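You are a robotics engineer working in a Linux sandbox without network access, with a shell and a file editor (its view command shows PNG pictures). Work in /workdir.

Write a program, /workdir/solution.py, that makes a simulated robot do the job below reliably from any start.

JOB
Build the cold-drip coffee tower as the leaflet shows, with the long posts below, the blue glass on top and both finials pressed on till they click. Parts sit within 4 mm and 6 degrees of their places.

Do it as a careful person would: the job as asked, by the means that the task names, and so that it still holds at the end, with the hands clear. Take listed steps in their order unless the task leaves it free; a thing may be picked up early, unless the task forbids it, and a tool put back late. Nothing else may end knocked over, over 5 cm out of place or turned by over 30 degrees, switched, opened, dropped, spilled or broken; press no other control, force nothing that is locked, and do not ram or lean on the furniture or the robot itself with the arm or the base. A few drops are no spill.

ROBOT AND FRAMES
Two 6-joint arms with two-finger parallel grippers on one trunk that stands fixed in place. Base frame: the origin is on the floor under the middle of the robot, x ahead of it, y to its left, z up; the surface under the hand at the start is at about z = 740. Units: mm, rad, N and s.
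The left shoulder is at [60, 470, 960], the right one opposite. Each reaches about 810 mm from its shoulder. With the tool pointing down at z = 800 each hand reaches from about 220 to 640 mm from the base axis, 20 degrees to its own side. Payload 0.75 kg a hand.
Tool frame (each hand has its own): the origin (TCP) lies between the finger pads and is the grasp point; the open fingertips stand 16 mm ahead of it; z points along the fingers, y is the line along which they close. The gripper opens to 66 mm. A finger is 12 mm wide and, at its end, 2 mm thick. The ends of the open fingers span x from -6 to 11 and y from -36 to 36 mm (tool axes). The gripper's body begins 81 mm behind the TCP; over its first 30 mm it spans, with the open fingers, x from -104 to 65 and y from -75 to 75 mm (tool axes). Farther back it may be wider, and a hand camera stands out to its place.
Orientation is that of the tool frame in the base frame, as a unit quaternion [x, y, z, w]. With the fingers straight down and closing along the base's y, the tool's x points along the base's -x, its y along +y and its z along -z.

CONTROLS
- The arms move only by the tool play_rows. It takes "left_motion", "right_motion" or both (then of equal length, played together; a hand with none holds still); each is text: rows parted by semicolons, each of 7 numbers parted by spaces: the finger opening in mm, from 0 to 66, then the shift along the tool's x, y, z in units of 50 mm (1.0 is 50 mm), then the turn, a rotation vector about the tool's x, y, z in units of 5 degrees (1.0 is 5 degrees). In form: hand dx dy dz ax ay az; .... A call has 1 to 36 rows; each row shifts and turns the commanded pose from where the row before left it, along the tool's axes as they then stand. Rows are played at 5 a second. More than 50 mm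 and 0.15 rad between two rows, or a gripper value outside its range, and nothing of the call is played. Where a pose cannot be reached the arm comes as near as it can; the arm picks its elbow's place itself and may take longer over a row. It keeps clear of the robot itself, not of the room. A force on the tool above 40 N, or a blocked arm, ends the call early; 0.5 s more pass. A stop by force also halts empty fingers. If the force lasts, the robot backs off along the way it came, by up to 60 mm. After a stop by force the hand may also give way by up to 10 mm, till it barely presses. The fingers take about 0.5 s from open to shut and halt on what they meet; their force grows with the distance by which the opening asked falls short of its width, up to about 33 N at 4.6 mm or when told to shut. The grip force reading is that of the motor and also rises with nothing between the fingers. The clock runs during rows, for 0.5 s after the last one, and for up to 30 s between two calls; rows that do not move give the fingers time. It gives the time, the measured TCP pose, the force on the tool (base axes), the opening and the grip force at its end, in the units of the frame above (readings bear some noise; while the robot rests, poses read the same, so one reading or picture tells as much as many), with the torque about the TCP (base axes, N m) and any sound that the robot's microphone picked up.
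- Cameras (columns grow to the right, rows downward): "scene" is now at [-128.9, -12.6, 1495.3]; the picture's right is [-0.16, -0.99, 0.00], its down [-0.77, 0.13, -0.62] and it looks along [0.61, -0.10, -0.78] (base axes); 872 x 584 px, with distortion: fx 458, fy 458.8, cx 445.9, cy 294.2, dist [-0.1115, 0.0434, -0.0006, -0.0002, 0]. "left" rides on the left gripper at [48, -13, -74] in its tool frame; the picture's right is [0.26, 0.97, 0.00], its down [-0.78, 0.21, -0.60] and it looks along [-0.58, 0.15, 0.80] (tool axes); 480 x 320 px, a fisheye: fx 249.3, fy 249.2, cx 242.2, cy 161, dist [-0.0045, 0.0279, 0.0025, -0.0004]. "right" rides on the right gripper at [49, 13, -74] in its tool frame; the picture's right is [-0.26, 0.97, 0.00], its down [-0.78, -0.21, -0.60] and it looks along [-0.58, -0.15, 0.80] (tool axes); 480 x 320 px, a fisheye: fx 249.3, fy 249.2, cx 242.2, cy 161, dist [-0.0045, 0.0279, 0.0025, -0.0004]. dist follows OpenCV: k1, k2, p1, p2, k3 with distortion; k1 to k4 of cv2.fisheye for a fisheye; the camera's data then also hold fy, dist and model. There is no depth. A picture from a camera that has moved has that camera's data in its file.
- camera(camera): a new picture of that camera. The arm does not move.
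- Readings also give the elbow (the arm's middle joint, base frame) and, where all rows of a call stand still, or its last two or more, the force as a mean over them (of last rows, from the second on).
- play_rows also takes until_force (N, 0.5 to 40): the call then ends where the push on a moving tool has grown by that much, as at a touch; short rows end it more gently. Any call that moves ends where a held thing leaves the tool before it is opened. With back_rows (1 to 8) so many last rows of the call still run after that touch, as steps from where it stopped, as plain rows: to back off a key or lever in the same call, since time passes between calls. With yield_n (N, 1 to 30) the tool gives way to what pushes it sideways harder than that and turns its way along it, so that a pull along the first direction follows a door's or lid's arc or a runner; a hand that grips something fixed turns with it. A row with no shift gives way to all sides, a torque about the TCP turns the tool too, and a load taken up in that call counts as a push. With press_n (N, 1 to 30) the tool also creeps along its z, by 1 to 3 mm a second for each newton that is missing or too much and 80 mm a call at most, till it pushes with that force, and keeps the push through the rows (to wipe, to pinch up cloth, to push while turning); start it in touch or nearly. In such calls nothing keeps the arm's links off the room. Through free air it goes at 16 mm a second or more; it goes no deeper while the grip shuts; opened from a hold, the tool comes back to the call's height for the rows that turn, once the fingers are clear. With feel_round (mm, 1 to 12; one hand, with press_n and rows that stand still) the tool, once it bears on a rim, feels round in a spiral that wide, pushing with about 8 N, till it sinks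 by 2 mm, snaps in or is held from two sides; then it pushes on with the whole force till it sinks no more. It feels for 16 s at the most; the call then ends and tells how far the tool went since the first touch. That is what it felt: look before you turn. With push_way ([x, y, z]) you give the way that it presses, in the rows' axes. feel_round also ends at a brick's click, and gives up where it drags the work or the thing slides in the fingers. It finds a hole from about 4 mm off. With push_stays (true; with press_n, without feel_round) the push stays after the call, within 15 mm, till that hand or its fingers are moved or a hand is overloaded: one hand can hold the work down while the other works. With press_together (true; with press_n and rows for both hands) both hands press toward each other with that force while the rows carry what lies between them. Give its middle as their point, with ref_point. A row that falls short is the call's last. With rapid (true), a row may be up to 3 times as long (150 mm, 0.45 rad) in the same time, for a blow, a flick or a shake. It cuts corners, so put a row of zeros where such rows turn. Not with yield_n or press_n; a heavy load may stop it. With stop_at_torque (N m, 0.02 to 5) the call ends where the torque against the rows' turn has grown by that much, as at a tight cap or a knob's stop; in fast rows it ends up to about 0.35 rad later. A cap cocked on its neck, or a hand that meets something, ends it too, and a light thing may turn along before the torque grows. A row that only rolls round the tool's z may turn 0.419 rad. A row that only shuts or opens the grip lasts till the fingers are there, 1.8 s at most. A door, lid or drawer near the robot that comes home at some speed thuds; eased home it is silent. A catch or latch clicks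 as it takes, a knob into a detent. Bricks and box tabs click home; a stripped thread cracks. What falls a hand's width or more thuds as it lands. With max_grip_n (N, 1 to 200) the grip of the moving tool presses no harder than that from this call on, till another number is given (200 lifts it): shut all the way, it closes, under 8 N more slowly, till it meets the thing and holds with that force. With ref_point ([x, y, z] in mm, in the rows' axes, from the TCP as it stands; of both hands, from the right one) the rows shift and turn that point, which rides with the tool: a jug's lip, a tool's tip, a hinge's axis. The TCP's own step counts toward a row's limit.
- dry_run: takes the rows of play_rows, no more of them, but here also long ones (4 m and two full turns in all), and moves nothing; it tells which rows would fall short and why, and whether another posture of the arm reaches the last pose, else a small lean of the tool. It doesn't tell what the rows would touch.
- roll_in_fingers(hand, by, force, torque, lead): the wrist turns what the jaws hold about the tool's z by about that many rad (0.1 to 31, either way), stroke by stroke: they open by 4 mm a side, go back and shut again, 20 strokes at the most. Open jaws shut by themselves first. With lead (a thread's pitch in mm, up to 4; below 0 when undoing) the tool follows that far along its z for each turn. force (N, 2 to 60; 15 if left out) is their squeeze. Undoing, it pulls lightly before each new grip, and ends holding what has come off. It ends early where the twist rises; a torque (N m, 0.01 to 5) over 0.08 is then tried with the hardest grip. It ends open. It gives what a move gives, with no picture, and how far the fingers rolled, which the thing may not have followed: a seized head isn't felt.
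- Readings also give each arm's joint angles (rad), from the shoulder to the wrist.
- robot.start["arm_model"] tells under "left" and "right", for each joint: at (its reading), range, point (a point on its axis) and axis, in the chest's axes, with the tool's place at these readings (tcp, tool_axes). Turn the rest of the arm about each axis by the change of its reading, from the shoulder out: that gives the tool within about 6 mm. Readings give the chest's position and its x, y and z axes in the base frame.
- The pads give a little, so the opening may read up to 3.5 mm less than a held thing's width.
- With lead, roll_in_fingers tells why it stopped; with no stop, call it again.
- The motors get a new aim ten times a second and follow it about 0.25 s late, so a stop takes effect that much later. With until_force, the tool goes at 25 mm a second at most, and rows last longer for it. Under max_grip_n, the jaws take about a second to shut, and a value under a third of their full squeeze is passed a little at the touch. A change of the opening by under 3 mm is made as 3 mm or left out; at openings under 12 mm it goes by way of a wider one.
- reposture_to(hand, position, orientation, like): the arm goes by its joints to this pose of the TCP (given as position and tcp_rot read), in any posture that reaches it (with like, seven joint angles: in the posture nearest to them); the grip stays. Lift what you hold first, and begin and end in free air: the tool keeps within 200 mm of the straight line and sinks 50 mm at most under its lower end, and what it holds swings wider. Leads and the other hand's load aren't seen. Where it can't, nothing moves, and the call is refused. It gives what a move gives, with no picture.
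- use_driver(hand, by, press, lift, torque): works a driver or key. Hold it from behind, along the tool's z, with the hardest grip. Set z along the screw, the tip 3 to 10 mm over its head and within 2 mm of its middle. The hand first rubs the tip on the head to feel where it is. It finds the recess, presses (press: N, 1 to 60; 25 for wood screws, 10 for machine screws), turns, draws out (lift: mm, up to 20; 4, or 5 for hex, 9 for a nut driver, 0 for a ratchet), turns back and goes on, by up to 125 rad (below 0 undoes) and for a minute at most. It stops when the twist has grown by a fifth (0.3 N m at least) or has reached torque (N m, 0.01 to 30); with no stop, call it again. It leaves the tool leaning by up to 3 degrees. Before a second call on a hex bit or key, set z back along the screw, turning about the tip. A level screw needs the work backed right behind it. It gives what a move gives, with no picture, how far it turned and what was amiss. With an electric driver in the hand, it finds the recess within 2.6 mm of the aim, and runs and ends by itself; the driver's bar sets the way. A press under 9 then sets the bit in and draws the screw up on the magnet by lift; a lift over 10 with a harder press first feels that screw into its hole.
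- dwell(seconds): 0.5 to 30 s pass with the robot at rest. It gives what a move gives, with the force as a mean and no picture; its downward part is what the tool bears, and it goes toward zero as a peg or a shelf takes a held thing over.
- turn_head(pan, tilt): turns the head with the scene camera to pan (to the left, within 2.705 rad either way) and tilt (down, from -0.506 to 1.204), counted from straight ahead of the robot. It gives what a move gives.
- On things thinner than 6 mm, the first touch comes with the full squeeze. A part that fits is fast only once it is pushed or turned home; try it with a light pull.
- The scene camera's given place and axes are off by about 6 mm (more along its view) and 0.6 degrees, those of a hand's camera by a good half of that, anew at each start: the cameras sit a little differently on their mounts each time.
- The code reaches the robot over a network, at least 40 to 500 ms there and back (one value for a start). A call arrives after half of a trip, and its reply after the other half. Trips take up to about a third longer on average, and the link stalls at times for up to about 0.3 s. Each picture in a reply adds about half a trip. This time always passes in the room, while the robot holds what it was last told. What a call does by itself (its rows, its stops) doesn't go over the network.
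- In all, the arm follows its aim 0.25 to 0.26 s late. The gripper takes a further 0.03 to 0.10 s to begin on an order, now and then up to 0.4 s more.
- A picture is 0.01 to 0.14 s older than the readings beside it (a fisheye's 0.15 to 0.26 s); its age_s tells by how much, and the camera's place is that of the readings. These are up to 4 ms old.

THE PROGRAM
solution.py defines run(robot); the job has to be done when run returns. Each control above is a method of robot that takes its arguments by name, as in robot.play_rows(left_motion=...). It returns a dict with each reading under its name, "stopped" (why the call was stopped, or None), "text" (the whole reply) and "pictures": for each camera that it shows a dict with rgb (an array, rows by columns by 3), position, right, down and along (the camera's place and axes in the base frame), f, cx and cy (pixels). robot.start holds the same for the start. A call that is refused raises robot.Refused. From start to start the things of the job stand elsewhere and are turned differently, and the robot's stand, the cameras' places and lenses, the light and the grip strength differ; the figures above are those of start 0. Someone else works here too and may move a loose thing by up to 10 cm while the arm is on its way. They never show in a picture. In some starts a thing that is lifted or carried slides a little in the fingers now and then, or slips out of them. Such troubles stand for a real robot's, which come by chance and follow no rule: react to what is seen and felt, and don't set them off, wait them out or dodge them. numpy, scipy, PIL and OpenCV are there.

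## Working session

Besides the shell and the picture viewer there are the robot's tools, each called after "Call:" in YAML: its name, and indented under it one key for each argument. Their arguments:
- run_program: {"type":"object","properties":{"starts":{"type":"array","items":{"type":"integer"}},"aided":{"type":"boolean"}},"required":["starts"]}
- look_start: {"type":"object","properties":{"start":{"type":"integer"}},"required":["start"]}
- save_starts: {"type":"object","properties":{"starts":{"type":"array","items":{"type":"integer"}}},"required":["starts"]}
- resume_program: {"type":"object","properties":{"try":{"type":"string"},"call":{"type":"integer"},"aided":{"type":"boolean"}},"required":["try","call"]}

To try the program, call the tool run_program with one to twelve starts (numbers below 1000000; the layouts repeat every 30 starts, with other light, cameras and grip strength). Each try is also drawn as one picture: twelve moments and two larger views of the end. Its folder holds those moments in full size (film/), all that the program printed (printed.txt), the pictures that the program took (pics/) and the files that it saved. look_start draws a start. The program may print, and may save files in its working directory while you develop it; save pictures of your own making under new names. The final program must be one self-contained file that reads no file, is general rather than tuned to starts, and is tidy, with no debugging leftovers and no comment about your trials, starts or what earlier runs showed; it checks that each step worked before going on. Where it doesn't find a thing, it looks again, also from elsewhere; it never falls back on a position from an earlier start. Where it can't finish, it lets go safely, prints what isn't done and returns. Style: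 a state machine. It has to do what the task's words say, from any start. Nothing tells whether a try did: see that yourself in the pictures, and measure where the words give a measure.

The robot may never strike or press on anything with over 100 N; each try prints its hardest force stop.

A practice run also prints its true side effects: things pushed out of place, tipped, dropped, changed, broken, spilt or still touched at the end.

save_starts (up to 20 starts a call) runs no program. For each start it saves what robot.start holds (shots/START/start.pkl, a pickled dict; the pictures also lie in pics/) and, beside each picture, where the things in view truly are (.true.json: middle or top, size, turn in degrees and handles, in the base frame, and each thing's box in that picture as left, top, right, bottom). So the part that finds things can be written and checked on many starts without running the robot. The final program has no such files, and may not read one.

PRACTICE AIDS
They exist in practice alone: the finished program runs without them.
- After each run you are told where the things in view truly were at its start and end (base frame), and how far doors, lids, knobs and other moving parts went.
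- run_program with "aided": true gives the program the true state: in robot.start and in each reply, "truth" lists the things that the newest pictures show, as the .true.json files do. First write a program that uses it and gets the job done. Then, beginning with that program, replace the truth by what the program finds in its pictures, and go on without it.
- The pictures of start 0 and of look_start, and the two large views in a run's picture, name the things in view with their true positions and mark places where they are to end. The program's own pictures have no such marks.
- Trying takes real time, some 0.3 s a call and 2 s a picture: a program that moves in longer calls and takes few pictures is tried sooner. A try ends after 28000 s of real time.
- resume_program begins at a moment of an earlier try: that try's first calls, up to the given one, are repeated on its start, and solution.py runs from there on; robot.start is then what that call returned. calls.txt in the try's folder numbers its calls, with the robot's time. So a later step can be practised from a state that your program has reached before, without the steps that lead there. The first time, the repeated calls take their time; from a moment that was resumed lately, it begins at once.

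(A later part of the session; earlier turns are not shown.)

```bash
cd /workdir && cat src/40_bodies.py src/55_drive.py
```

```text
# ---------------------------------------------------------------- what is believed about arms, cameras and parts

class Belief:
    """One Gaussian over the errors of the arms, the cameras and the parts' poses; each owns a slot of it."""

    def __init__(self):
        self.mean, self.cov = np.zeros(0), np.zeros((0, 0))

    def slot(self, sigmas):
        first = len(self.mean)
        self.mean = np.r_[self.mean, np.zeros(len(sigmas))]
        self.cov = block_diag(self.cov, np.diag(np.square(sigmas)))
        return slice(first, len(self.mean))

    def forget(self, slot):
        self.mean[slot] = self.cov[slot] = self.cov[:, slot] = 0

    def loosen(self, slot, sigmas, axes=None):
        root = np.diag(sigmas) if axes is None else axes * sigmas
        self.cov[slot, slot] += root @ root.T

    def columns(self, slot, block):
        matrix = np.zeros((6, len(self.mean)))
        matrix[:, slot] = block
        return matrix


class Part:
    """A part whose pose is kept relative to its carrier: another part, an arm, or nothing (the table)."""

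    def __init__(self, kind, belief):
        self.kind, self.shape, self.belief = kind, SHAPES[kind], belief
        self.slot = belief.slot(np.zeros(6))
        self.anchor = self.carrier = None
        self.doubted = False         # a hand's camera has yet to see it where it is believed to be
        self.trace = np.array([430.0, -60.0, TABLE])        # where it was last surely seen

    @property
    def known(self):
        return self.anchor is not None and (self.carrier is None or self.carrier.known)

    @property
    def local(self):
        return self.anchor.nudged(self.belief.mean[self.slot])

    @property
    def pose(self):
        return self.carrier.pose * self.local if self.carrier else self.local

    @property
    def middle(self):
        return self.pose.out(self.shape.middle)

    def doubt(self):
        if not self.doubted:
            self.doubted, self.trace = True, np.r_[self.middle[:2], TABLE]

    def forget(self):
        self.doubt()
        self.anchor = self.carrier = None

    def put(self, pose, sigmas, carrier=None):
        """Believes the part to be at this pose in the carrier's frame."""
        self.anchor, self.carrier = pose, carrier
        self.belief.forget(self.slot)
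        self.loosen(sigmas)

    def loosen(self, sigmas):
        """Allows for a shift and turn along the carrier's axes; a held part turns about the pads."""
        pivot = PAD - self.local.p if isinstance(self.carrier, Arm) else np.zeros(3)
        self.belief.loosen(self.slot, sigmas, lever(pivot))

    def motion(self):
        """How the part moves with each number of the belief."""
        if not self.carrier:
            return self.belief.columns(self.slot, lever(self.pose.p))
        return self.carrier.motion() + self.belief.columns(self.slot, lever(self.pose.p, self.carrier.pose.R))


class Finger:
    kind = "finger"

    def __init__(self, arm, side):
        self.arm, self.side, self.shape, self.slot = arm, side, FINGERS[side], None

    @property
    def pose(self):
        return self.arm.pose * Pose((0, self.side * self.arm.opening / 2 + self.arm.pad[1], 0))

    def motion(self):
        return self.arm.motion() + self.arm.belief.columns(self.arm.jaw, np.r_[self.arm.pose.R[:, 1], 0, 0, 0][:, None])


class HeadCamera:
    name = "scene"

    def __init__(self, belief):
        self.belief = belief
        self.slot = belief.slot([4, 4, 7, 0.008, 0.008, 0.008])
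        self.given = self.white = None

    def register(self, view):
        self.given = view.given

    @property
    def pose(self):
        return self.given * Pose().nudged(self.belief.mean[self.slot])

    def motion(self):
        return self.belief.columns(self.slot, lever(self.pose.p, self.given.R))


class HandCamera:
    def __init__(self, arm, picture):
        self.arm, self.name, self.belief, self.slot = arm, arm.name, arm.belief, arm.slot
        self.mount = arm.ideal(arm.q)[0].inverse() * View(picture).given
        self.error = self.belief.slot([3.2, 3.2, 3.2, 0.005, 0.005, 0.005])
        self.told, self.count = self.mount, 0        # the mount as the pictures tell it on average
        self.white = None

    def register(self, view):
        """Follows the joints' creep since the last reading, which the picture's own pose tells."""
        tool = self.arm.ideal(self.arm.q)[0]
        self.count += 1
        self.told = self.told.nudged(self.told.twist_to(tool.inverse() * view.given) / self.count)
        self.arm.adjust(tool.twist_to(view.given * self.told.inverse()), 30)

    @property
    def local(self):
        return self.mount.nudged(self.belief.mean[self.error])

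    @property
    def pose(self):
        return self.arm.pose * self.local

    def motion(self):
        return self.arm.motion() + self.belief.columns(self.error, lever(self.pose.p, self.arm.pose.R))


PAD = np.array([2.5, 0.0, 6.0])       # middle of the pads in the tool frame
NAIL = np.array([9.6, 0.0, 15.3])     # the corner of the fingers' ends that is lowest when the hand leans
WIDE = 66.0
UPPER_ARM = np.array([59.55, 0.0, 300.0])
FOREARM, HAND = 300.0, 199.7
LIMITS = np.array([[-3.0, -1.75, 0.42, -3.0, -1.75, -3.0], [3.0, 1.2, 2.9, 3.0, 2.1, 3.0]])
SLOP = np.full(6, 0.0007)
TURN_LEVER = np.array([1, 1, 1, 500, 500, 500])       # weighs the turn of a twist against its shift

# Balls that cover the hand (x, y, z, radius in the tool frame), and a finger from its pad outward.
HAND_BALLS = np.array([(0, 0, -122, 38), (0, 0, -160, 36), (0, 0, -200, 44), (-87, 0, -122, 33), (-50, 0, -135, 24),
                       (55, 13, -84, 14), (38, 13, -92, 12)]
                      + [(x, y, -92, 20) for x in (-12, 19) for y in (-60, -30, 0, 30, 60)], float)
FINGER_BALLS = np.array([(3.4, 1, 11, 5), (2.5, 4, 1, 8.5), (1, 7, -12, 12.5), (6, 13, -30, 14), (-10, 10, -30, 12),
                         (15, 16, -50, 16), (-12, 15, -52, 18), (0, 18, -70, 22)], float)
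LINK_RADII = np.array([50, 40, 38, 42, 55, 42, 36, 40, 46], float)


class Arm:
    """An arm's joints as read, and the model that tells where its hand truly is."""

    known = True

    def __init__(self, name, belief, start):
        self.name, self.belief = name, belief
        self.side = -1 if name == "left" else 1
        self.shoulder = np.array([60.0, -470.0 * self.side, 960.0])
        self.stand = belief.slot([2.5, 2.5, 2, 0.004, 0.004, 0.003])
        self.offsets = belief.slot([0.012, 0.009, 0.009, 0.035, 0.022, 0.03])
        self.slop = belief.slot(SLOP)
        self.slot = slice(self.stand.start, self.slop.stop)
        self.jaw = belief.slot([0.7])
        self.q = self.opening = self.squeeze = self.read_pose = None
        self.read(start)
        self.fingers = [Finger(self, side) for side in (-1, 1)]
        self.camera = HandCamera(self, start["pictures"][name])
        self.held = None
        self.calibrated = False

    def read(self, reply):
        self.q = np.delete(np.array(reply[self.name + "_joint angles"], float), 2)
        self.opening = float(reply[self.name + "_gripper_width"])
        self.squeeze = float(reply[self.name + "_grip_force"])
        self.read_pose = Pose(reply[self.name + "_position"],
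                              Rotation.from_quat(reply[self.name + "_tcp_rot"]).as_matrix())
        self.adjust(self.read_pose.p - self.ideal(self.q)[0].p, 200)

    def adjust(self, twist, damping):
        """Corrects the joints' readings so that the tool makes this small shift, or shift and turn."""
        scale = TURN_LEVER[:len(twist)]
        rates = self.jacobian(self.q)[:len(twist)] * scale[:, None]
        self.q = self.q + np.linalg.solve(rates.T @ rates + damping ** 2 * np.eye(6), rates.T @ (twist * scale))

    def jacobian(self, q):
        tool, points, axes = self.ideal(q)
        return np.c_[np.cross(axes, tool.p - points), axes].T

    def ideal(self, q):
        """The tool's pose in a faultless arm, with a point on each joint's axis and that axis."""
        s = self.side
        upper = about_z(s * q[0]) @ about_y(q[1])
        fore = upper @ about_y(q[2])
        wrist = fore @ about_z(s * q[3]) @ about_y(q[4])
        elbow = self.shoulder + upper @ UPPER_ARM
        centre = elbow + FOREARM * fore[:, 2]
        return (Pose(centre + HAND * wrist[:, 2], wrist @ about_z(s * q[5])),
                np.array([self.shoulder, self.shoulder, elbow, centre, centre, centre]),
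                np.array([s * UP, upper[:, 1], upper[:, 1], s * fore[:, 2], wrist[:, 1], s * wrist[:, 2]]))

    def errors(self):
        mean = self.belief.mean
        stand = Pose(self.shoulder).nudged(mean[self.stand]) * Pose(-self.shoulder)
        return stand, mean[self.offsets] + mean[self.slop]

    def tool(self, q):
        stand, offsets = self.errors()
        return stand * self.ideal(q + offsets)[0]

    def joints(self, pose, near=None):
        """The readings at which the tool truly has this pose, or None if it is out of reach."""
        stand, offsets = self.errors()
        pose = stand.inverse() * pose
        x, y, z = pose.p - HAND * pose.R[:, 2] - self.shoulder
        far, upper = length((x, y, z)), length(UPPER_ARM)
        if not 50 < far < upper + FOREARM:
            return None
        crook, bearing = np.arctan2(UPPER_ARM[0], UPPER_ARM[2]), np.arctan2(y, x)
        lift = np.arctan2(np.hypot(x, y), z) - np.arccos((far ** 2 + upper ** 2 - FOREARM ** 2) / (2 * far * upper))
        bend = np.arccos((far ** 2 - upper ** 2 - FOREARM ** 2) / (2 * upper * FOREARM))
        m = (about_z(bearing) @ about_y(lift + bend)).T @ pose.R
        wrist = np.array([self.side * np.arctan2(m[1, 2], m[0, 2]), np.arccos(np.clip(m[2, 2], -1, 1)),
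                          self.side * np.arctan2(m[2, 1], -m[2, 0])])
        if abs(wrap(wrist[0] - (0 if near is None else near[3]))) > np.pi / 2:
            wrist = wrap(wrist * (1, -1, 1) + (np.pi, 0, np.pi))
        q = np.r_[self.side * bearing, lift - crook, bend + crook, wrist] - offsets
        return q if (LIMITS[0] < q).all() and (q < LIMITS[1]).all() else None

    @property
    def pose(self):
        return self.tool(self.q)

    @property
    def pad(self):
        return PAD + (0, self.belief.mean[self.jaw][0], 0)

    def bearing(self, point):
        return float(np.arctan2(point[1] - self.shoulder[1], point[0] - self.shoulder[0]))

    def motion(self):
        _, points, axes = self.ideal(self.q + self.errors()[1])
        turns = np.c_[np.cross(points, axes), axes].T
        return self.belief.columns(self.slot, np.c_[lever(self.shoulder), turns, turns])

    def balls(self, q, opening):
        """Balls (x, y, z, radius) that cover the links, then the hand, then the fingers."""
        stand, offsets = self.errors()
        tool, points, _ = self.ideal(q + offsets)
        links = np.vstack([np.linspace(points[1], points[2], 5), np.linspace(points[2], points[3], 6)[1:-1]])
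        local = np.vstack([HAND_BALLS * (1, self.side, 1, 1)]
                          + [(FINGER_BALLS + (0, opening / 2, 0, 0)) * (1, side, 1, 1) for side in (-1, 1)])
        return np.c_[stand.out(np.vstack([links, tool.out(local[:, :3])])), np.r_[LINK_RADII, local[:, 3]]]

# ---------------------------------------------------------------- moving

class Trouble(Exception):
    """A step went otherwise than planned."""


class Lag:
    """Learns by how much an arm's joints come to rest beside their aim.

    The unknowns: where the aim truly is (rows only move it), friction, its growth with a joint's load,
    sag under the arm's own weight, and the mass in the hand.
    """

    AIM, LOAD = slice(0, 6), slice(19, 20)
    SAG = np.array([0, 2.6, 2.5, 17, 5, 0]) / 1000       # rad per N m

    def __init__(self, arm):
        self.arm, self.belief = arm, Belief()
        self.belief.slot(np.zeros(6))
        for means, sigmas in (((2.3, 2, 2, 2, 3, 2.5), (1, 1.5, 1.5, 1.2, 1.2, 1.2)), ((1.5, 1.1, 7), (0.5, 0.6, 3)),
                              (1000 * self.SAG[1:5], (0.6, 0.6, 4, 5)), ((0,), (0,))):
            slot = self.belief.slot(np.array(sigmas) / 1000)
            self.belief.mean[slot] = np.array(means) / 1000
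        self.doubt_aim([2, 2, 9, 0.015, 0.015, 0.005])

    def doubt_aim(self, sigmas):
        self.belief.loosen(self.AIM, sigmas, lever(self.arm.read_pose.p))

    def load(self, kilograms):
        self.belief.forget(self.LOAD)
        self.belief.mean[self.LOAD] = kilograms
        self.belief.loosen(self.LOAD, [kilograms / 2])

    def rates(self, q, way):
        """How the joints' rest depends on the unknowns; way tells for each joint which way it last moved."""
        tool, points, axes = self.arm.ideal(q)
        masses = ((0.79, 0.33 * points[1] + 0.67 * points[2], 2), (0.85, 0.3 * points[2] + 0.7 * points[3], 3),
                  (0.7, (points[3] + tool.p) / 2, 6), (1.0, tool.p, 6))
        *links, load = (9.81e-3 * mass * (np.cross(UP, point - points) * axes).sum(1) * (np.arange(6) < joints)
                        for mass, point, joints in masses)
        weight = sum(links)
        return np.c_[self.undo(q) @ lever(-tool.p), -np.diag(way), -np.diag(way * np.abs(weight))[:, 1:4],
                     np.diag(weight)[:, 1:5], load * self.SAG]

    def undo(self, q):
        """The turns of the joints that give the tool a small twist."""
        return np.linalg.pinv(self.arm.jacobian(q) * TURN_LEVER[:, None], rcond=0.02) * TURN_LEVER

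    def aim_for(self, q, way):
        return self.arm.ideal(q - self.rates(q, way) @ self.belief.mean)[0]

    def learn(self, q, way, travel):
        """Takes in how the arm missed q; gives the move that puts the aim as reckoned onto the true one."""
        belief, rates, miss = self.belief, self.rates(q, way), np.clip(self.arm.q - q, -0.04, 0.04)
        scatter = self.undo(q) * anyhow(0.6, 0.0015)
        noise = 0.0017 + 0.001 * min(1, travel / 300) + 0.01 * (np.abs(way) < 1) + 0.05 * (abs(q[4]) < 0.2)
        noise = np.diag(noise ** 2) + scatter @ scatter.T
        surprise = miss @ np.linalg.solve(rates @ belief.cov @ rates.T + noise, miss)
        self.doubt_aim(anyhow(0.1, 0.0002) * np.clip(surprise - 18, 1, 12))
        gain = belief.cov @ rates.T @ np.linalg.inv(rates @ belief.cov @ rates.T + noise)
        belief.mean += gain @ miss
        belief.cov -= gain @ rates @ belief.cov
        correction, belief.mean[self.AIM] = Pose().nudged(belief.mean[self.AIM]), 0
        return correction


class Servo:
    """Plays joint paths of one arm, leading each joint by what holds it back."""

    def __init__(self, robot, world, arm):
        self.robot, self.world, self.arm = robot, world, arm
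        self.aim, self.lag, self.way = arm.read_pose, Lag(arm), np.zeros(6)
        self.grip = min(WIDE, arm.opening)
        self.heard = ""

    def send(self, poses, **options):
        """Plays commanded poses."""
        for first in range(0, len(poses), 36):
            rows = []
            for pose in poses[first:first + 36]:
                step = self.aim.inverse() * pose
                rows.append(" ".join(f"{v:.4f}" for v in (self.grip, *step.p / 50, *turn_vector(step.R) / (5 * DEGREE))))
                self.aim = pose
            reply = self.robot.play_rows(**{self.arm.name + "_motion": ";".join(rows)}, **options)
            self.world.read(reply, self.arm)
            self.heard += str(reply.get("heard") or "")
            halt = reply.get("stopped") or next((key for key in reply if "out of reach" in key), None)
            if halt:
                self.aim, self.way = self.arm.read_pose, np.zeros(6)
                self.lag.doubt_aim(anyhow(8, 0.02))
                raise Trouble(f"the {self.arm.name} arm stopped: {halt}")

    def follow(self, postures, stride=40.0, learn=True, still=1, **options):
        """Goes through the postures, easing in and out; stride gives the millimetres a row, maybe by posture."""
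        path = [self.arm.q]
        for q in postures:
            path.extend(np.linspace(path[-1], q, 2 + int(np.abs(q - path[-1]).max() / 0.03))[1:])
        path = np.array(path)
        tools = [self.arm.ideal(q)[0] for q in path]
        stride = np.array([stride(q) for q in path[1:]]) if callable(stride) else stride
        steps = np.abs([a.twist_to(b) for a, b in zip(tools, tools[1:])])
        rows = np.r_[0, np.cumsum(np.max([np.linalg.norm(steps[:, :3], axis=1) / stride,
                                          np.linalg.norm(steps[:, 3:], axis=1) / np.minimum(stride / 250, 0.13),
                                          np.abs(np.diff(path, axis=0)).max(1) / 0.2], 0) + 1e-9)]
        pace = np.ones(int(rows[-1] + 1.9) + (rows[-1] > 4))
        pace[[0, -1]] = 0.5
        poses, last = [], path[0]
        for mark in np.cumsum(pace) / pace.sum() * rows[-1]:
            q = np.array([np.interp(mark, rows, joint) for joint in path.T])
            self.way = np.clip(self.way + (q - last) / 0.0008, -1, 1)
            poses.append(self.lag.aim_for(q, self.way))
            last = q
        self.send(within_limits(self.aim, poses) + poses[-1:] * still, **options)
        if learn:
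            self.aim = self.lag.learn(last, self.way, span(path[0], last)) * self.aim

    def line(self, *targets, **options):
        """Takes the tool along straight lines through the target poses."""
        postures, pose = [self.arm.q], self.arm.pose
        for target in targets:
            twist = pose.twist_to(target)
            for t in np.linspace(0, 1, 2 + int(length(twist[:3]) / 8 + length(twist[3:]) / 0.05))[1:]:
                postures.append(self.arm.joints(pose.nudged(t * twist), postures[-1]))
                if postures[-1] is None:
                    raise Trouble(f"the {self.arm.name} arm cannot reach along its way")
            pose = target
        self.follow(postures[1:], **options)

    def push(self, target, newtons):
        """Keeps the tool at the target while it bears straight down with about this force."""
        q = self.arm.joints(target, self.arm.q)
        if q is None:
            raise Trouble(f"the {self.arm.name} arm cannot reach where it is to push")
        torques = -self.arm.jacobian(q)[2] * newtons / 1000
        self.way = np.clip(torques / 0.5, -1, 1)
        goal = self.arm.ideal(q - self.lag.rates(q, self.way) @ self.lag.belief.mean + Lag.SAG * torques)[0]
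        self.send([self.aim.nudged(self.aim.twist_to(goal) * k / 4) for k in range(1, 5)] + [goal])

    def fingers(self, opening, **options):
        self.grip = opening
        self.send([self.aim] * 2, **options)


def within_limits(start, poses):
    """The poses with others put between them where one row could not bridge the gap."""
    result = []
    for pose in poses:
        twist = start.twist_to(pose)
        count = 1 + int(max(length(twist[:3]) / 49, length(twist[3:]) / 0.147))
        result += [start.nudged(twist * k / count) for k in range(1, count)] + [pose]
        start = pose
    return result
```

```bash
cd /workdir && cat dev/common.py dev/tail.py dev/fake.py dev/lib.py dev/rp.py dev/t20.py dev/ed.py lg.sh
```

```text
np.set_printoptions(precision=2,suppress=True,linewidth=200)
NAMES={'iron tower base':'base','long post':'long post','short post':'short post','wooden bridge':'bridge','small carafe':'carafe','amber brewing glass':'amber glass','stemmed filter':'filter','blue water glass':'blue glass','wooden lid':'lid','brass finial':'finial','peg board':'board'}
def overlay(w,view,cam,sc=2,text=''):
    o=w.outlines(view,cam,w.bodies());res,q=o.search(view,2) if len(o.owner) else ([],[])
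    im=cv2.resize(np.clip(255*(view.rgb[...,::-1]/255)**.8,0,255).astype(np.uint8),None,fx=sc,fy=sc,interpolation=cv2.INTER_CUBIC)
    for i,p in enumerate(o.pixels):
        c=(0,255,0) if abs(res[i])<1.1 and q[i]>.2 else (0,0,255)
        cv2.circle(im,tuple(np.rint(((p+.5)*sc-.5)*4).astype(int)),3,c,-1,cv2.LINE_AA,2)
    if cam.name!='scene': im=im[::-1,::-1].copy()
    cv2.putText(im,text,(3,14),0,.5,(255,0,255),1)
    return im
def fmt(sh): return ' '.join('%s:%d'%(b.kind[:5].replace(' ',''),v*100) for b,v in sh.items())

# ======== development only
import pickle,time,os,traceback
np.set_printoptions(precision=1,suppress=True,linewidth=200)
OUT=open('out.txt','w')
def say(*a): _print(*a,file=OUT,flush=True)
_print=print
def print(*a): _print(*a);say('##',*a)
class Proxy:
    def __init__(s,robot):
        s.robot=robot;s.start=robot.start;s.Refused=robot.Refused;s.n=0;s.truth=None;s.clock=0;s.last=None
    def __getattr__(s,name):
        def call(**k):
            r=getattr(s.robot,name)(**k);s.n+=1
            if r.get('truth') is not None: s.truth=r['truth']
            s.clock=r.get('clock',s.clock)
            if name!='camera': s.last=r
            ex={a:v for a,v in r.items() if not a.startswith(('left_','right_','chest','head','text','truth','pictures','clock','stops so','taken')) and 'allow' not in a and v is not None}
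            if ex: say('   extra',s.n,ex)
            return r
        return call
def state_of(j):
    w=j.world;B=w.parts+w.arms;ix=lambda b:None if b is None else B.index(b);pr=lambda p:None if p is None else (p.p,p.R)
    return dict(mean=w.belief.mean.copy(),cov=w.belief.cov.copy(),parts=[(pr(p.anchor),ix(p.carrier)) for p in w.parts],
        arms=[(a.q,a.opening,ix(a.held),a.calibrated,pr(a.camera.mount),a.camera.white) for a in w.arms],told=[(pr(a.camera.told),a.camera.count) for a in w.arms],head=(pr(w.head.given),w.head.white),doubted=[p.doubted for p in w.parts],clicked=[ix(p) for p in j.tower.clicked],more=(j.setbacks,j.tries,j.last_seen,[v.heard for v in j.servos.values()]),
        built=[ix(p) for p in j.tower.built],servos=[(pr(v.aim),v.grip,v.way,(v.lag.belief.mean.copy(),v.lag.belief.cov.copy())) for v in j.servos.values()],
        job=(ix(j.part),ix(j.arm),j.hold and (HOLDS[j.part.kind]+SIDE_HOLDS[j.part.kind]).index(j.hold),pr(j.stop),pr(j.spin),j.side))
def restore(j,S):
    w=j.world;B=w.parts+w.arms;ob=lambda i:None if i is None else B[i];po=lambda p:None if p is None else Pose(*p)
    w.belief.mean,w.belief.cov=S['mean'].copy(),S['cov'].copy()
    for p,(a,c) in zip(w.parts,S['parts']): p.anchor,p.carrier=po(a),ob(c)
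    for a,(q,o,h,c,m,wh) in zip(w.arms,S['arms']): a.q,a.opening,a.held,a.calibrated,a.camera.mount,a.camera.white=q,o,ob(h),c,po(m),wh
    w.head.given,w.head.white=po(S['head'][0]),S['head'][1];j.tower.built=[ob(i) for i in S['built']]
    for v,(a,g,way,lead) in zip(j.servos.values(),S['servos']): v.aim,v.grip,v.way,(v.lag.belief.mean,v.lag.belief.cov)=po(a),g,way,lead
    p,a,h,st,sp,j.side=S['job'];j.part,j.arm,j.stop,j.spin=ob(p),ob(a),po(st),po(sp);j.hold=None if h is None else (HOLDS[j.part.kind]+SIDE_HOLDS[j.part.kind])[h]
    for v in j.servos.values(): b=v.lag.belief;b.mean,b.cov=b.mean[:20].copy(),b.cov[:20,:20].copy()
    for a,(t,c) in zip(w.arms,S.get('told',[])): a.camera.told,a.camera.count=po(t),c
    for p,d in zip(w.parts,S.get('doubted',[])): p.doubted=d
    j.tower.clicked={ob(i) for i in S.get('clicked',[])}
    if 'more' in S:
        j.setbacks,j.tries,j.last_seen,H=S['more']
        for v,h in zip(j.servos.values(),H): v.heard=h
    if 'backdrop' in S: w.backdrop,w.bare_table=S['backdrop'],S['bare']
def keep(name,obj):
    os.makedirs('dump',exist_ok=True);pickle.dump(obj,open('dump/'+name+'.pkl','wb'))
STATES='survey take_stock comb look_ahead choose approach grasp carry set_down align insert withdraw press tamp release inspect recover regain finish give_up'.split()
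_follow=Servo.follow
MOVES=[]
_send=Servo.send
def send(s,poses,**k):
    q0=s.arm.q.copy();a0=s.aim
    try: _send(s,poses,**k)
    finally: MOVES.append(dict(n=s.robot.n,arm=s.arm.name,q0=q0,q=s.arm.q.copy(),aim0=(a0.p,a0.R),poses=[(p.p,p.R) for p in poses],way=s.way.copy(),held=s.arm.held and s.arm.held.kind,opt=k,F=s.robot.last.get(s.arm.name+'_wrist_force'),T=s.robot.last.get(s.arm.name+'_wrist_torque')))
Servo.send=send
def follow(s,postures,*a,**k):
    try: _follow(s,postures,*a,**k)
    finally:
        MOVES[-1]['goal']=postures[-1];want=s.arm.tool(postures[-1]);r=s.robot.last;h=s.arm.name
        say('   %d %.0fs mv %s to %s err %s dq %s F %s w %.1f g %.0f'%(s.robot.n,s.robot.clock,h[0].upper(),want.p.round(),s.arm.pose.p-want.p,((s.arm.q-postures[-1])*1e3).round().astype(int),np.round(r.get(h+'_wrist_force',0)).astype(int),s.arm.opening,s.arm.squeeze))
Servo.follow=follow
_seek=World.seek
def seek(w,part,view,cam,share,sig):
    p0=part.pose;r=_seek(w,part,view,cam,share,sig);t=p0.twist_to(part.pose)
    if r>share: say('      seek %s %d -> %d moved %s turned %.1f'%(part.kind,100*share,100*r,t[:3],np.degrees(length(t[3:]))))
    return r
World.seek=seek
_find=World.find
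def find(w,part,view,cam,rests):
    was=part.known and part.pose.p;r=_find(w,part,view,cam,rests)
    if w.bare_table is not None: say('      find',part.kind,len(rests),'was',was,'->',r and (part.pose.p,round(np.degrees(part.pose.lean))))
    return r
World.find=find
_push=Servo.push;PUSH=[]
def push(s,t,n):
    try: _push(s,t,n)
    finally:
        f=unit(t.R[:,2]*(1,1,0));A=np.array([f,np.cross(UP,f),UP])
        if n and not PUSH: PUSH.append(t.p)
        T=[u for u in s.robot.truth or [] if u['centre'][2]>820 and length(np.array(u['centre'][:2])-t.p[:2])<45]
        if len(PUSH)<2: PUSH.append({u['name']:np.array(u['centre']) for u in T})
        o=PUSH[0] if len(PUSH)==2 else t.p
        say('   %d push %d'%(s.robot.n,n),'aim',A@(t.p-o),'at',A@(s.arm.pose.p-o),'F',A@s.robot.last[s.arm.name+'_wrist_force'],'w',s.arm.opening,' '.join('%s%s/%d'%(u['name'][0],(A@(u['centre']-PUSH[-1].get(u['name'],0))).round().astype(int),u['tilt']) for u in T))
        if not n: PUSH.clear()
Servo.push=push
class Dev(Job):
    def __init__(s,robot):
        super().__init__(robot)
        for n in STATES+[n for n in MORE if hasattr(s,n)]:
            if hasattr(s,n): setattr(s,n,s.wrap(n,getattr(s,n)))
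    def wrap(s,n,f):
        def g():
            if len(s.tower.built)>=STOP_AT and n=='take_stock': return None
            info=''
            if n=='approach': info='%s %s pitch %.0f w %.0f side %s stop %s at %s'%(s.part.kind,s.arm.name,np.degrees(np.arccos(-s.hold.tool.R[2,2])),s.hold.width,s.side,s.stop and s.stop.p,s.part.pose.p)
            say('%s [%d] call %d t %.0f real %.0f %s'%(n.upper(),len(s.tower.built),s.robot.n,s.robot.clock,time.time()-T0,info))
            keep('s%03d_%s'%(s.robot.n,n),dict(state_of(s),backdrop=s.world.backdrop,bare=s.world.bare_table))
            r=f()
            if n=='survey':
                for a in s.world.arms: say('  ',a.name,'offsets',s.world.belief.mean[a.offsets]*1e3,'pad',a.pad)
                say('  ',[(p.kind[:5],p.pose.p[:2].round().tolist()) if p.known else p.kind for p in s.world.parts])
            if n=='inspect' and s.part.known: say('   seated',s.part.kind,s.part.local.p-s.tower_place.p,'lean %.1f'%np.degrees(s.part.local.lean))
            return r
        return g
    def let_go(s,*a,**k):
        s.tower_place=s.tower.place(s.side or 0);return super().let_go(*a,**k)
    def snap(s,cam):
        S=state_of(s);v=super().snap(cam);keep('v%03d'%s.robot.n,dict(S,cam=cam.name,truth=s.robot.truth));return v
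    def look(s,cam,*a,**k):
        v,sh=super().look(cam,*a,**k);n=s.robot.n;p=s.part;t=''
        if p is not None and p.known:
            t='%s %d'%(p.kind[:5],100*sh.get(p,-.01))
            if p.carrier in s.world.arms and s.spin is not None and len(s.tower.built)<13:
                g=s.goal();M=p.motion()-s.world.base.motion();M=lever(-p.pose.p)@M;sg=np.sqrt(np.diag(M@s.world.belief.cov@M.T))
                t+=' off %s (%.1f) sig %s lean %.1f inhand %s'%(p.pose.p-g.p,offset_of(p,p.pose,g)[0],sg[:3],np.degrees(p.pose.lean),(p.local*s.hold.tool).p if p.kind=='bridge' else p.local.out((0,0,STYLES[p.kind].height))-s.arm.pad)
            T=[u for u in s.robot.truth or [] if NAMES.get(u['name'])==p.kind]
            if T:
                c=p.pose.out(p.shape.middle);u=min(T,key=lambda u:length(u['centre']-c));t+=' | err %s tilt %s'%(c-u['centre'],u['tilt'])
        bad={b:x for b,x in sh.items() if x<.6}
        say('   %d look %s %s | mean %d of %d %s'%(n,cam.name[0].upper(),t,100*np.mean(list(sh.values()) or [0]),len(sh),fmt(bad)))
        if OVERLAYS: os.makedirs('ov',exist_ok=True);cv2.imwrite('ov/%03d.jpg'%n,overlay(s.world,v,cam,1 if cam.name=='scene' else 2,str(n)),[1,88])
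        return v,sh
MORE=[];STOP_AT=99;OVERLAYS=True;RESUME=None;T0=time.time()
def run(robot):
    try:
        p=Proxy(robot)
        if RESUME:
            d,name=RESUME;p.start=pickle.load(open('/workdir/runs/%s/dump/start.pkl'%d,'rb'));j=Dev(p);p.n=int(name[1:4]);restore(j,pickle.load(open('/workdir/runs/%s/dump/%s.pkl'%(d,name),'rb')))
            j.survey=getattr(j,name[5:]);j.tower_place=j.tower.place(j.side or 0)
        else: j=Dev(p)
        keep('start',p.start);j.run()
    except Exception: say(traceback.format_exc());raise
    finally: keep('moves',MOVES)
    say('END real %.0f'%(time.time()-T0),os.getcwd(),os.path.exists('/workdir/src'))
"""Runs the state machine against a faultless kinematic robot, with the eyes stubbed."""
from lib import *
from multiprocessing import Pool
class Fake:
    class Refused(Exception): pass
    def __init__(s,start):
        s.start=start;s.r=dict(start);s.w=World(start);s.cmd={a.name:a.read_pose for a in s.w.arms};s.rows=0;s.calls=0;s.pics=0
    def turn_head(s,**k): pass
    def play_rows(s,**k):
        for a in s.w.arms:
            m=k.get(a.name+'_motion')
            if not m: continue
            for row in m.split(';'):
                v=np.array(row.split(),float);assert length(v[1:4])<=1.001 and length(v[4:])*5*DEGREE<.151
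                s.cmd[a.name]=s.cmd[a.name]*Pose(v[1:4]*50,turn(v[4:]*5*DEGREE));s.rows+=1
                q=a.joints(s.cmd[a.name],a.q)
                if q is None: s.job.notes.append('IKFAIL');continue
                if np.abs(q-a.q).max()>.45: s.job.notes.append('JUMP%.1f'%np.abs(q-a.q).max())
                a.q=q
            p=a.tool(a.q);s.r=dict(s.r);s.calls+=1
            s.r.update({a.name+'_position':p.p,a.name+'_tcp_rot':Rotation.from_matrix(p.R).as_quat(),a.name+'_joint angles':np.insert(a.q,2,0),a.name+'_gripper_width':v[0] if v[0]>0 else s.job.hold.width,'stopped':None,'heard':'snap'})
        return s.r
class Blind(Job):
    def __init__(s,robot,n):
        super().__init__(robot);robot.job=s;s.n=n;s.notes=[]
        for v in s.servos.values(): v.lag.belief.mean*=0;v.lag.belief.cov*=0;v.lag.load=lambda k:0
        w=s.world;w.fit=lambda *a,**k:{p:1 for p in w.parts};w.map_table=lambda v:s.map()
    def snap(s,c): s.robot.pics+=1
    def search(s,*a):
        w=s.world
        if w.base.known: return
        for p,t in zip(w.parts,truth_world(s.n).parts):
            if t.carrier is None: p.put(t.pose,on_table(0))
    def map(s):
        w=s.world;t=truth_world(s.n);v=t.open_view(t.head,start_of(s.n)['pictures']['scene']);t.fit(v,t.head);t.map_table(v)
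        w.bare_table=t.bare_table;w.backdrop=t.backdrop
        for t in start_truth(s.n):
            if 'leaf' in t['name']:
                P=Pose([*t['centre'][:2],740],about_z(np.radians(t['yaw']+90)))
                w.backdrop=P.out([(-100+.4*z,y,z) for z in range(0,280,12) for y in range(-210,211,10)])
    def press(s):
        s.servos[s.arm].heard='';return super().press()
    def approach(s):
        r=super().approach();h=s.hold
        s.notes.append('%s:%s%d%s'%(s.part.kind[:3],s.arm.name[0].upper(),round(np.degrees(np.arccos(-h.tool.R[2,2]))),'~'*(s.stop is not None)+'r'*(h.width==11.8)));return r
    def post(s,o,b):
        r=super().post(o,b)
        d=length(o.camera.pose.p-s.goal().p)
        if not r or d>330: s.notes.append('(obs %s %.0f)'%(r,d))
        return r
def job(n):
    t0=time.time();r=Fake(start_of(n));j=Blind(r,n)
    import io,contextlib
    with contextlib.redirect_stdout(io.StringIO()) as o: j.run()
    return '%d t%.0f sim%.0f pics%d %s %s'%(n,time.time()-t0,r.rows*.2+r.calls*.8,r.pics,' '.join(j.notes),o.getvalue().replace('the tower is built','').strip())
if __name__=='__main__':
    for x in Pool(2).imap(job,list(map(int,sys.argv[1:])) or range(30),1): print(x,flush=True)
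import glob,pickle,json,os,sys,time
_src=''.join(open(f).read() for f in sorted(glob.glob('/workdir/src/*.py')))
open('/tmp/allsrc.py','w').write(_src)
exec(compile(_src,'/tmp/allsrc.py','exec'))
exec(open('/workdir/dev/common.py').read())
cv2.setNumThreads(1)
def start_truth(s):
    s%=30;T=[]
    for c in('scene','left','right'):
        for t in json.load(open(f'/workdir/shots/{s}/pics/000_{c}.true.json'))['things']:
            if not any(u['name']==t['name'] and u['centre']==t['centre'] for u in T): T.append(t)
    return T
def start_of(s): return pickle.load(open(f'/workdir/shots/{s}/start.pkl','rb'))
def truth_bodies(T):
    return [(NAMES[t['name']],Pose([*t['centre'][:2],740+RACK*(t['foot_top_z'][0]>745)],about_z(np.radians(t['yaw'])))) for t in T if t['name'] in NAMES]
def truth_world(s,start=None):
    w=World(start or start_of(s))
    B=truth_bodies(start_truth(s));ps=[p for k,p in B if k=='long post'];qs=[p for k,p in B if k=='short post']
    B=[(k,p) for k,p in B if k!='board']+[('board',Pose(np.mean([p.p for p in ps+qs],0)*(1,1,0)+(0,0,740),ps[0].R))]
    for k,p in B:
        P=[x for x in w.parts if x.kind==k and x.anchor is None]
        if P: P[0].put(p,on_table(.4,.006))
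    return w
def grid(ims,cols,path='/workdir/pics/a.png'):
    ims=list(ims)
    h=max(i.shape[0] for i in ims);w=max(i.shape[1] for i in ims)
    ims=[cv2.copyMakeBorder(i,0,h-i.shape[0],0,w-i.shape[1],0) for i in ims]
    while len(ims)%cols: ims.append(ims[0]*0)
    cv2.imwrite(path,np.vstack([np.hstack(ims[i:i+cols]) for i in range(0,len(ims),cols)]))
from lib import *
_t=open('/workdir/dev/tail.py').read();exec(_t[_t.index('def state_of'):_t.index('def keep')])
def rundir(r): return sorted(glob.glob('/workdir/runs/%03d_start%s'%(int(str(r).split('_')[0]),(str(r).split('_')+['*'])[1])))[0]
def picture(d,n):
    f=[f for f in sorted(glob.glob(d+'/pics/*.png')) if '/000_' not in f][::-1][[int(f[-7:-4]) for f in sorted(glob.glob(d+'/dump/v*.pkl'))][::-1].index(n)];p=json.load(open(f[:-3]+'json'));p['rgb']=cv2.imread(f)[...,::-1].copy();return p
class Dummy:
    def __init__(s,st): s.start=st
def at(r,n):
    """job, camera, view as they were just before picture n was fitted"""
    d=rundir(r);j=Job(Dummy(pickle.load(open(d+'/dump/start.pkl','rb'))));S=pickle.load(open(d+'/dump/v%03d.pkl'%n,'rb'));restore(j,S);w=j.world
    c={c.name:c for c in [w.head]+[a.camera for a in w.arms]}[S['cam']];j.truth=S['truth']
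    return j,c,w.open_view(c,picture(d,n))
def views(r): return [int(f[-7:-4]) for f in sorted(glob.glob(rundir(r)+'/dump/v*.pkl'))]
from rp import *
def load(r,name):
    d=rundir(r);j=Job(Dummy(pickle.load(open(d+'/dump/start.pkl','rb'))));restore(j,pickle.load(open(d+'/dump/'+name+'.pkl','rb')));return j
if __name__=='__main__':
  for name in ('s019_look_ahead','s186_choose','s230_choose'):
    j=load('36_12',name);P=j.planner
    for p in j.loose():
        if p.kind=='short post':
            T=P.takings(p);print(name,p.pose.p,[(a.name,round(np.degrees(np.arccos(-h.tool.R[2,2]))),round(c,1)) for (a,h),c in T.items()])
            o,seat,e=j.tower.outlook(p.kind,j.loose());T=P.takings(p,o);print('    later',[(a.name,round(np.degrees(np.arccos(-h.tool.R[2,2]))),round(c,1)) for (a,h),c in T.items()])
    if name>'s2':
        S=P.settings(p,j.tower.seat(1),j.tower.step.entry) if 0 else P.settings([p for p in j.loose() if p.kind=='short post'][0],j.tower.seat(j.tower.open_sides()[0]),j.tower.step.entry)
        print('settings',[(a.name,round(np.degrees(np.arccos(-h.tool.R[2,2]))),round(c,1)) for (a,h),c in S.items()])
def sub(p,a,b,n=1):
    p='/workdir/'+p;s=open(p).read(); assert s.count(a)>=1,(p,a); open(p,'w').write(s.replace(a,b) if n==0 else s.replace(a,b,n))
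def between(p,a,b,new):
    p='/workdir/'+p;s=open(p).read();i=s.index(a);j=s.index(b,i) if b else len(s);open(p,'w').write(s[:i]+new+s[j:])
M,SH,PA,V,B,W,P,D,J=('src/%s.py'%n for n in '10_math 20_shapes 25_parts 30_view 40_bodies 45_world 50_plan 55_drive 60_job'.split())
#!/bin/bash
# ./lg.sh RUN[_start] : the log of a run
d=$(ls -d /workdir/runs/$(printf %03d $((10#${1%%_*})))_start$([[ $1 == *_* ]] && echo ${1##*_} || echo '*') | head -1)
cut -c1-${W:-190} $d/out.txt | grep -v '^LOOK_AH\|^CHOOSE\|^TAKE_ST'
```

```bash
cd /workdir && sed -n 278,325p src/60_job.py; cat src/28_palette.py | head -8; ls runs | tail -15; du -sh runs; df -h /workdir | tail -1
```

```text
    def align(self):
        """Lowers the part to just above the first touch, until it is true to its seat."""
        servo, hover = self.servos[self.arm], self.entry() + 7
        self.watch(*self.world.arms)
        self.check_base()
        for way in [[hover]] + 3 * [[hover + 14, hover]]:
            servo.line(*map(self.tool_at, way), stride=6, still=2)
            self.watch(*self.world.arms)
            if self.offset()[0] < STYLES[self.part.kind].play:
                break
        return self.insert

    def insert(self):
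        """Tries the part a little way into its seat, and if it goes, all the way."""
        stages = [(self.entry() - 8, self.entry() - 3)] * (self.entry() > 10)
        for height, enough in stages + [(-2.0, 3.0)]:
            if not self.sink(height, enough) and not self.sink(height - 5, enough):
                return self.withdraw
        return self.press if self.part.kind == "finial" else self.release

    def withdraw(self):
        """Lifts a part that has not gone in, for another try."""
        self.tries += 1
        if self.tries % 4 == 0:
            raise Trouble(f"the {self.part.kind} does not go in")
        self.servos[self.arm].line(self.arm.pose.shifted(
            (self.entry() + HOVER - self.offset()[1]) * UP), stride=6, learn=False)
        self.jostle()
        return self.align

    def press(self):
        """Presses the held finial down until it clicks, or slides in the fingers."""
        self.bear_down(self.arm.pose, (12, 19, 25, 31, 36))
        return self.release

    def release(self):
        self.let_go(self.tower.place(self.side) * self.spin, SEATED, self.world.base)
        self.tries = 0
        return self.inspect if self.tower.fast(self.part) else self.tamp

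    def tamp(self):
        """Presses a finial that has not clicked with the ends of both fingers, each time a little elsewhere."""
        part, arm, servo = self.part, self.arm, self.servos[self.arm]
        if self.find_near(part, arm.camera, ASTRAY) < AGREES or not self.tower.seats(part, self.side):
            return self.inspect
        axes, servo.grip = arm.pose.R, STRADDLE
        nail = NAIL + (1.2 * ((self.tries + 1) % 3 - 1), arm.pad[1], 0)
        for rise in (12, 0):

# Colour clusters of each stuff: share, mean and the lower triangle of the covariance's root.
PALETTE = (
    (TOP, 0.10, (-0.255, 0.003, 0.005), (0.163, -0.001, 0.017, -0.004, 0.011, 0.018)),
    (TOP, 0.90, (0.013, -0.001, -0.002), (0.074, -0.001, 0.011, -0.002, 0.002, 0.013)),
    (IRON, 0.80, (-0.888, -0.049, -0.076), (0.150, 0.008, 0.024, 0.007, 0.007, 0.021)),
    (IRON, 0.20, (-1.408, -0.059, -0.055), (0.242, 0.013, 0.068, -0.004, 0.052, 0.045)),
    (BRASS, 0.42, (-1.134, 0.242, 1.680), (0.241, -0.020, 0.021, -0.281, 0.012, 0.199)),
033_start5
034_start5
035_start5
036_start1
036_start10
036_start11
036_start12
036_start13
036_start14
036_start15
036_start2
036_start4
036_start6
036_start7
036_start9
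3.2G	runs
/dev/vda        252G  5.0G   77G   7% /
```

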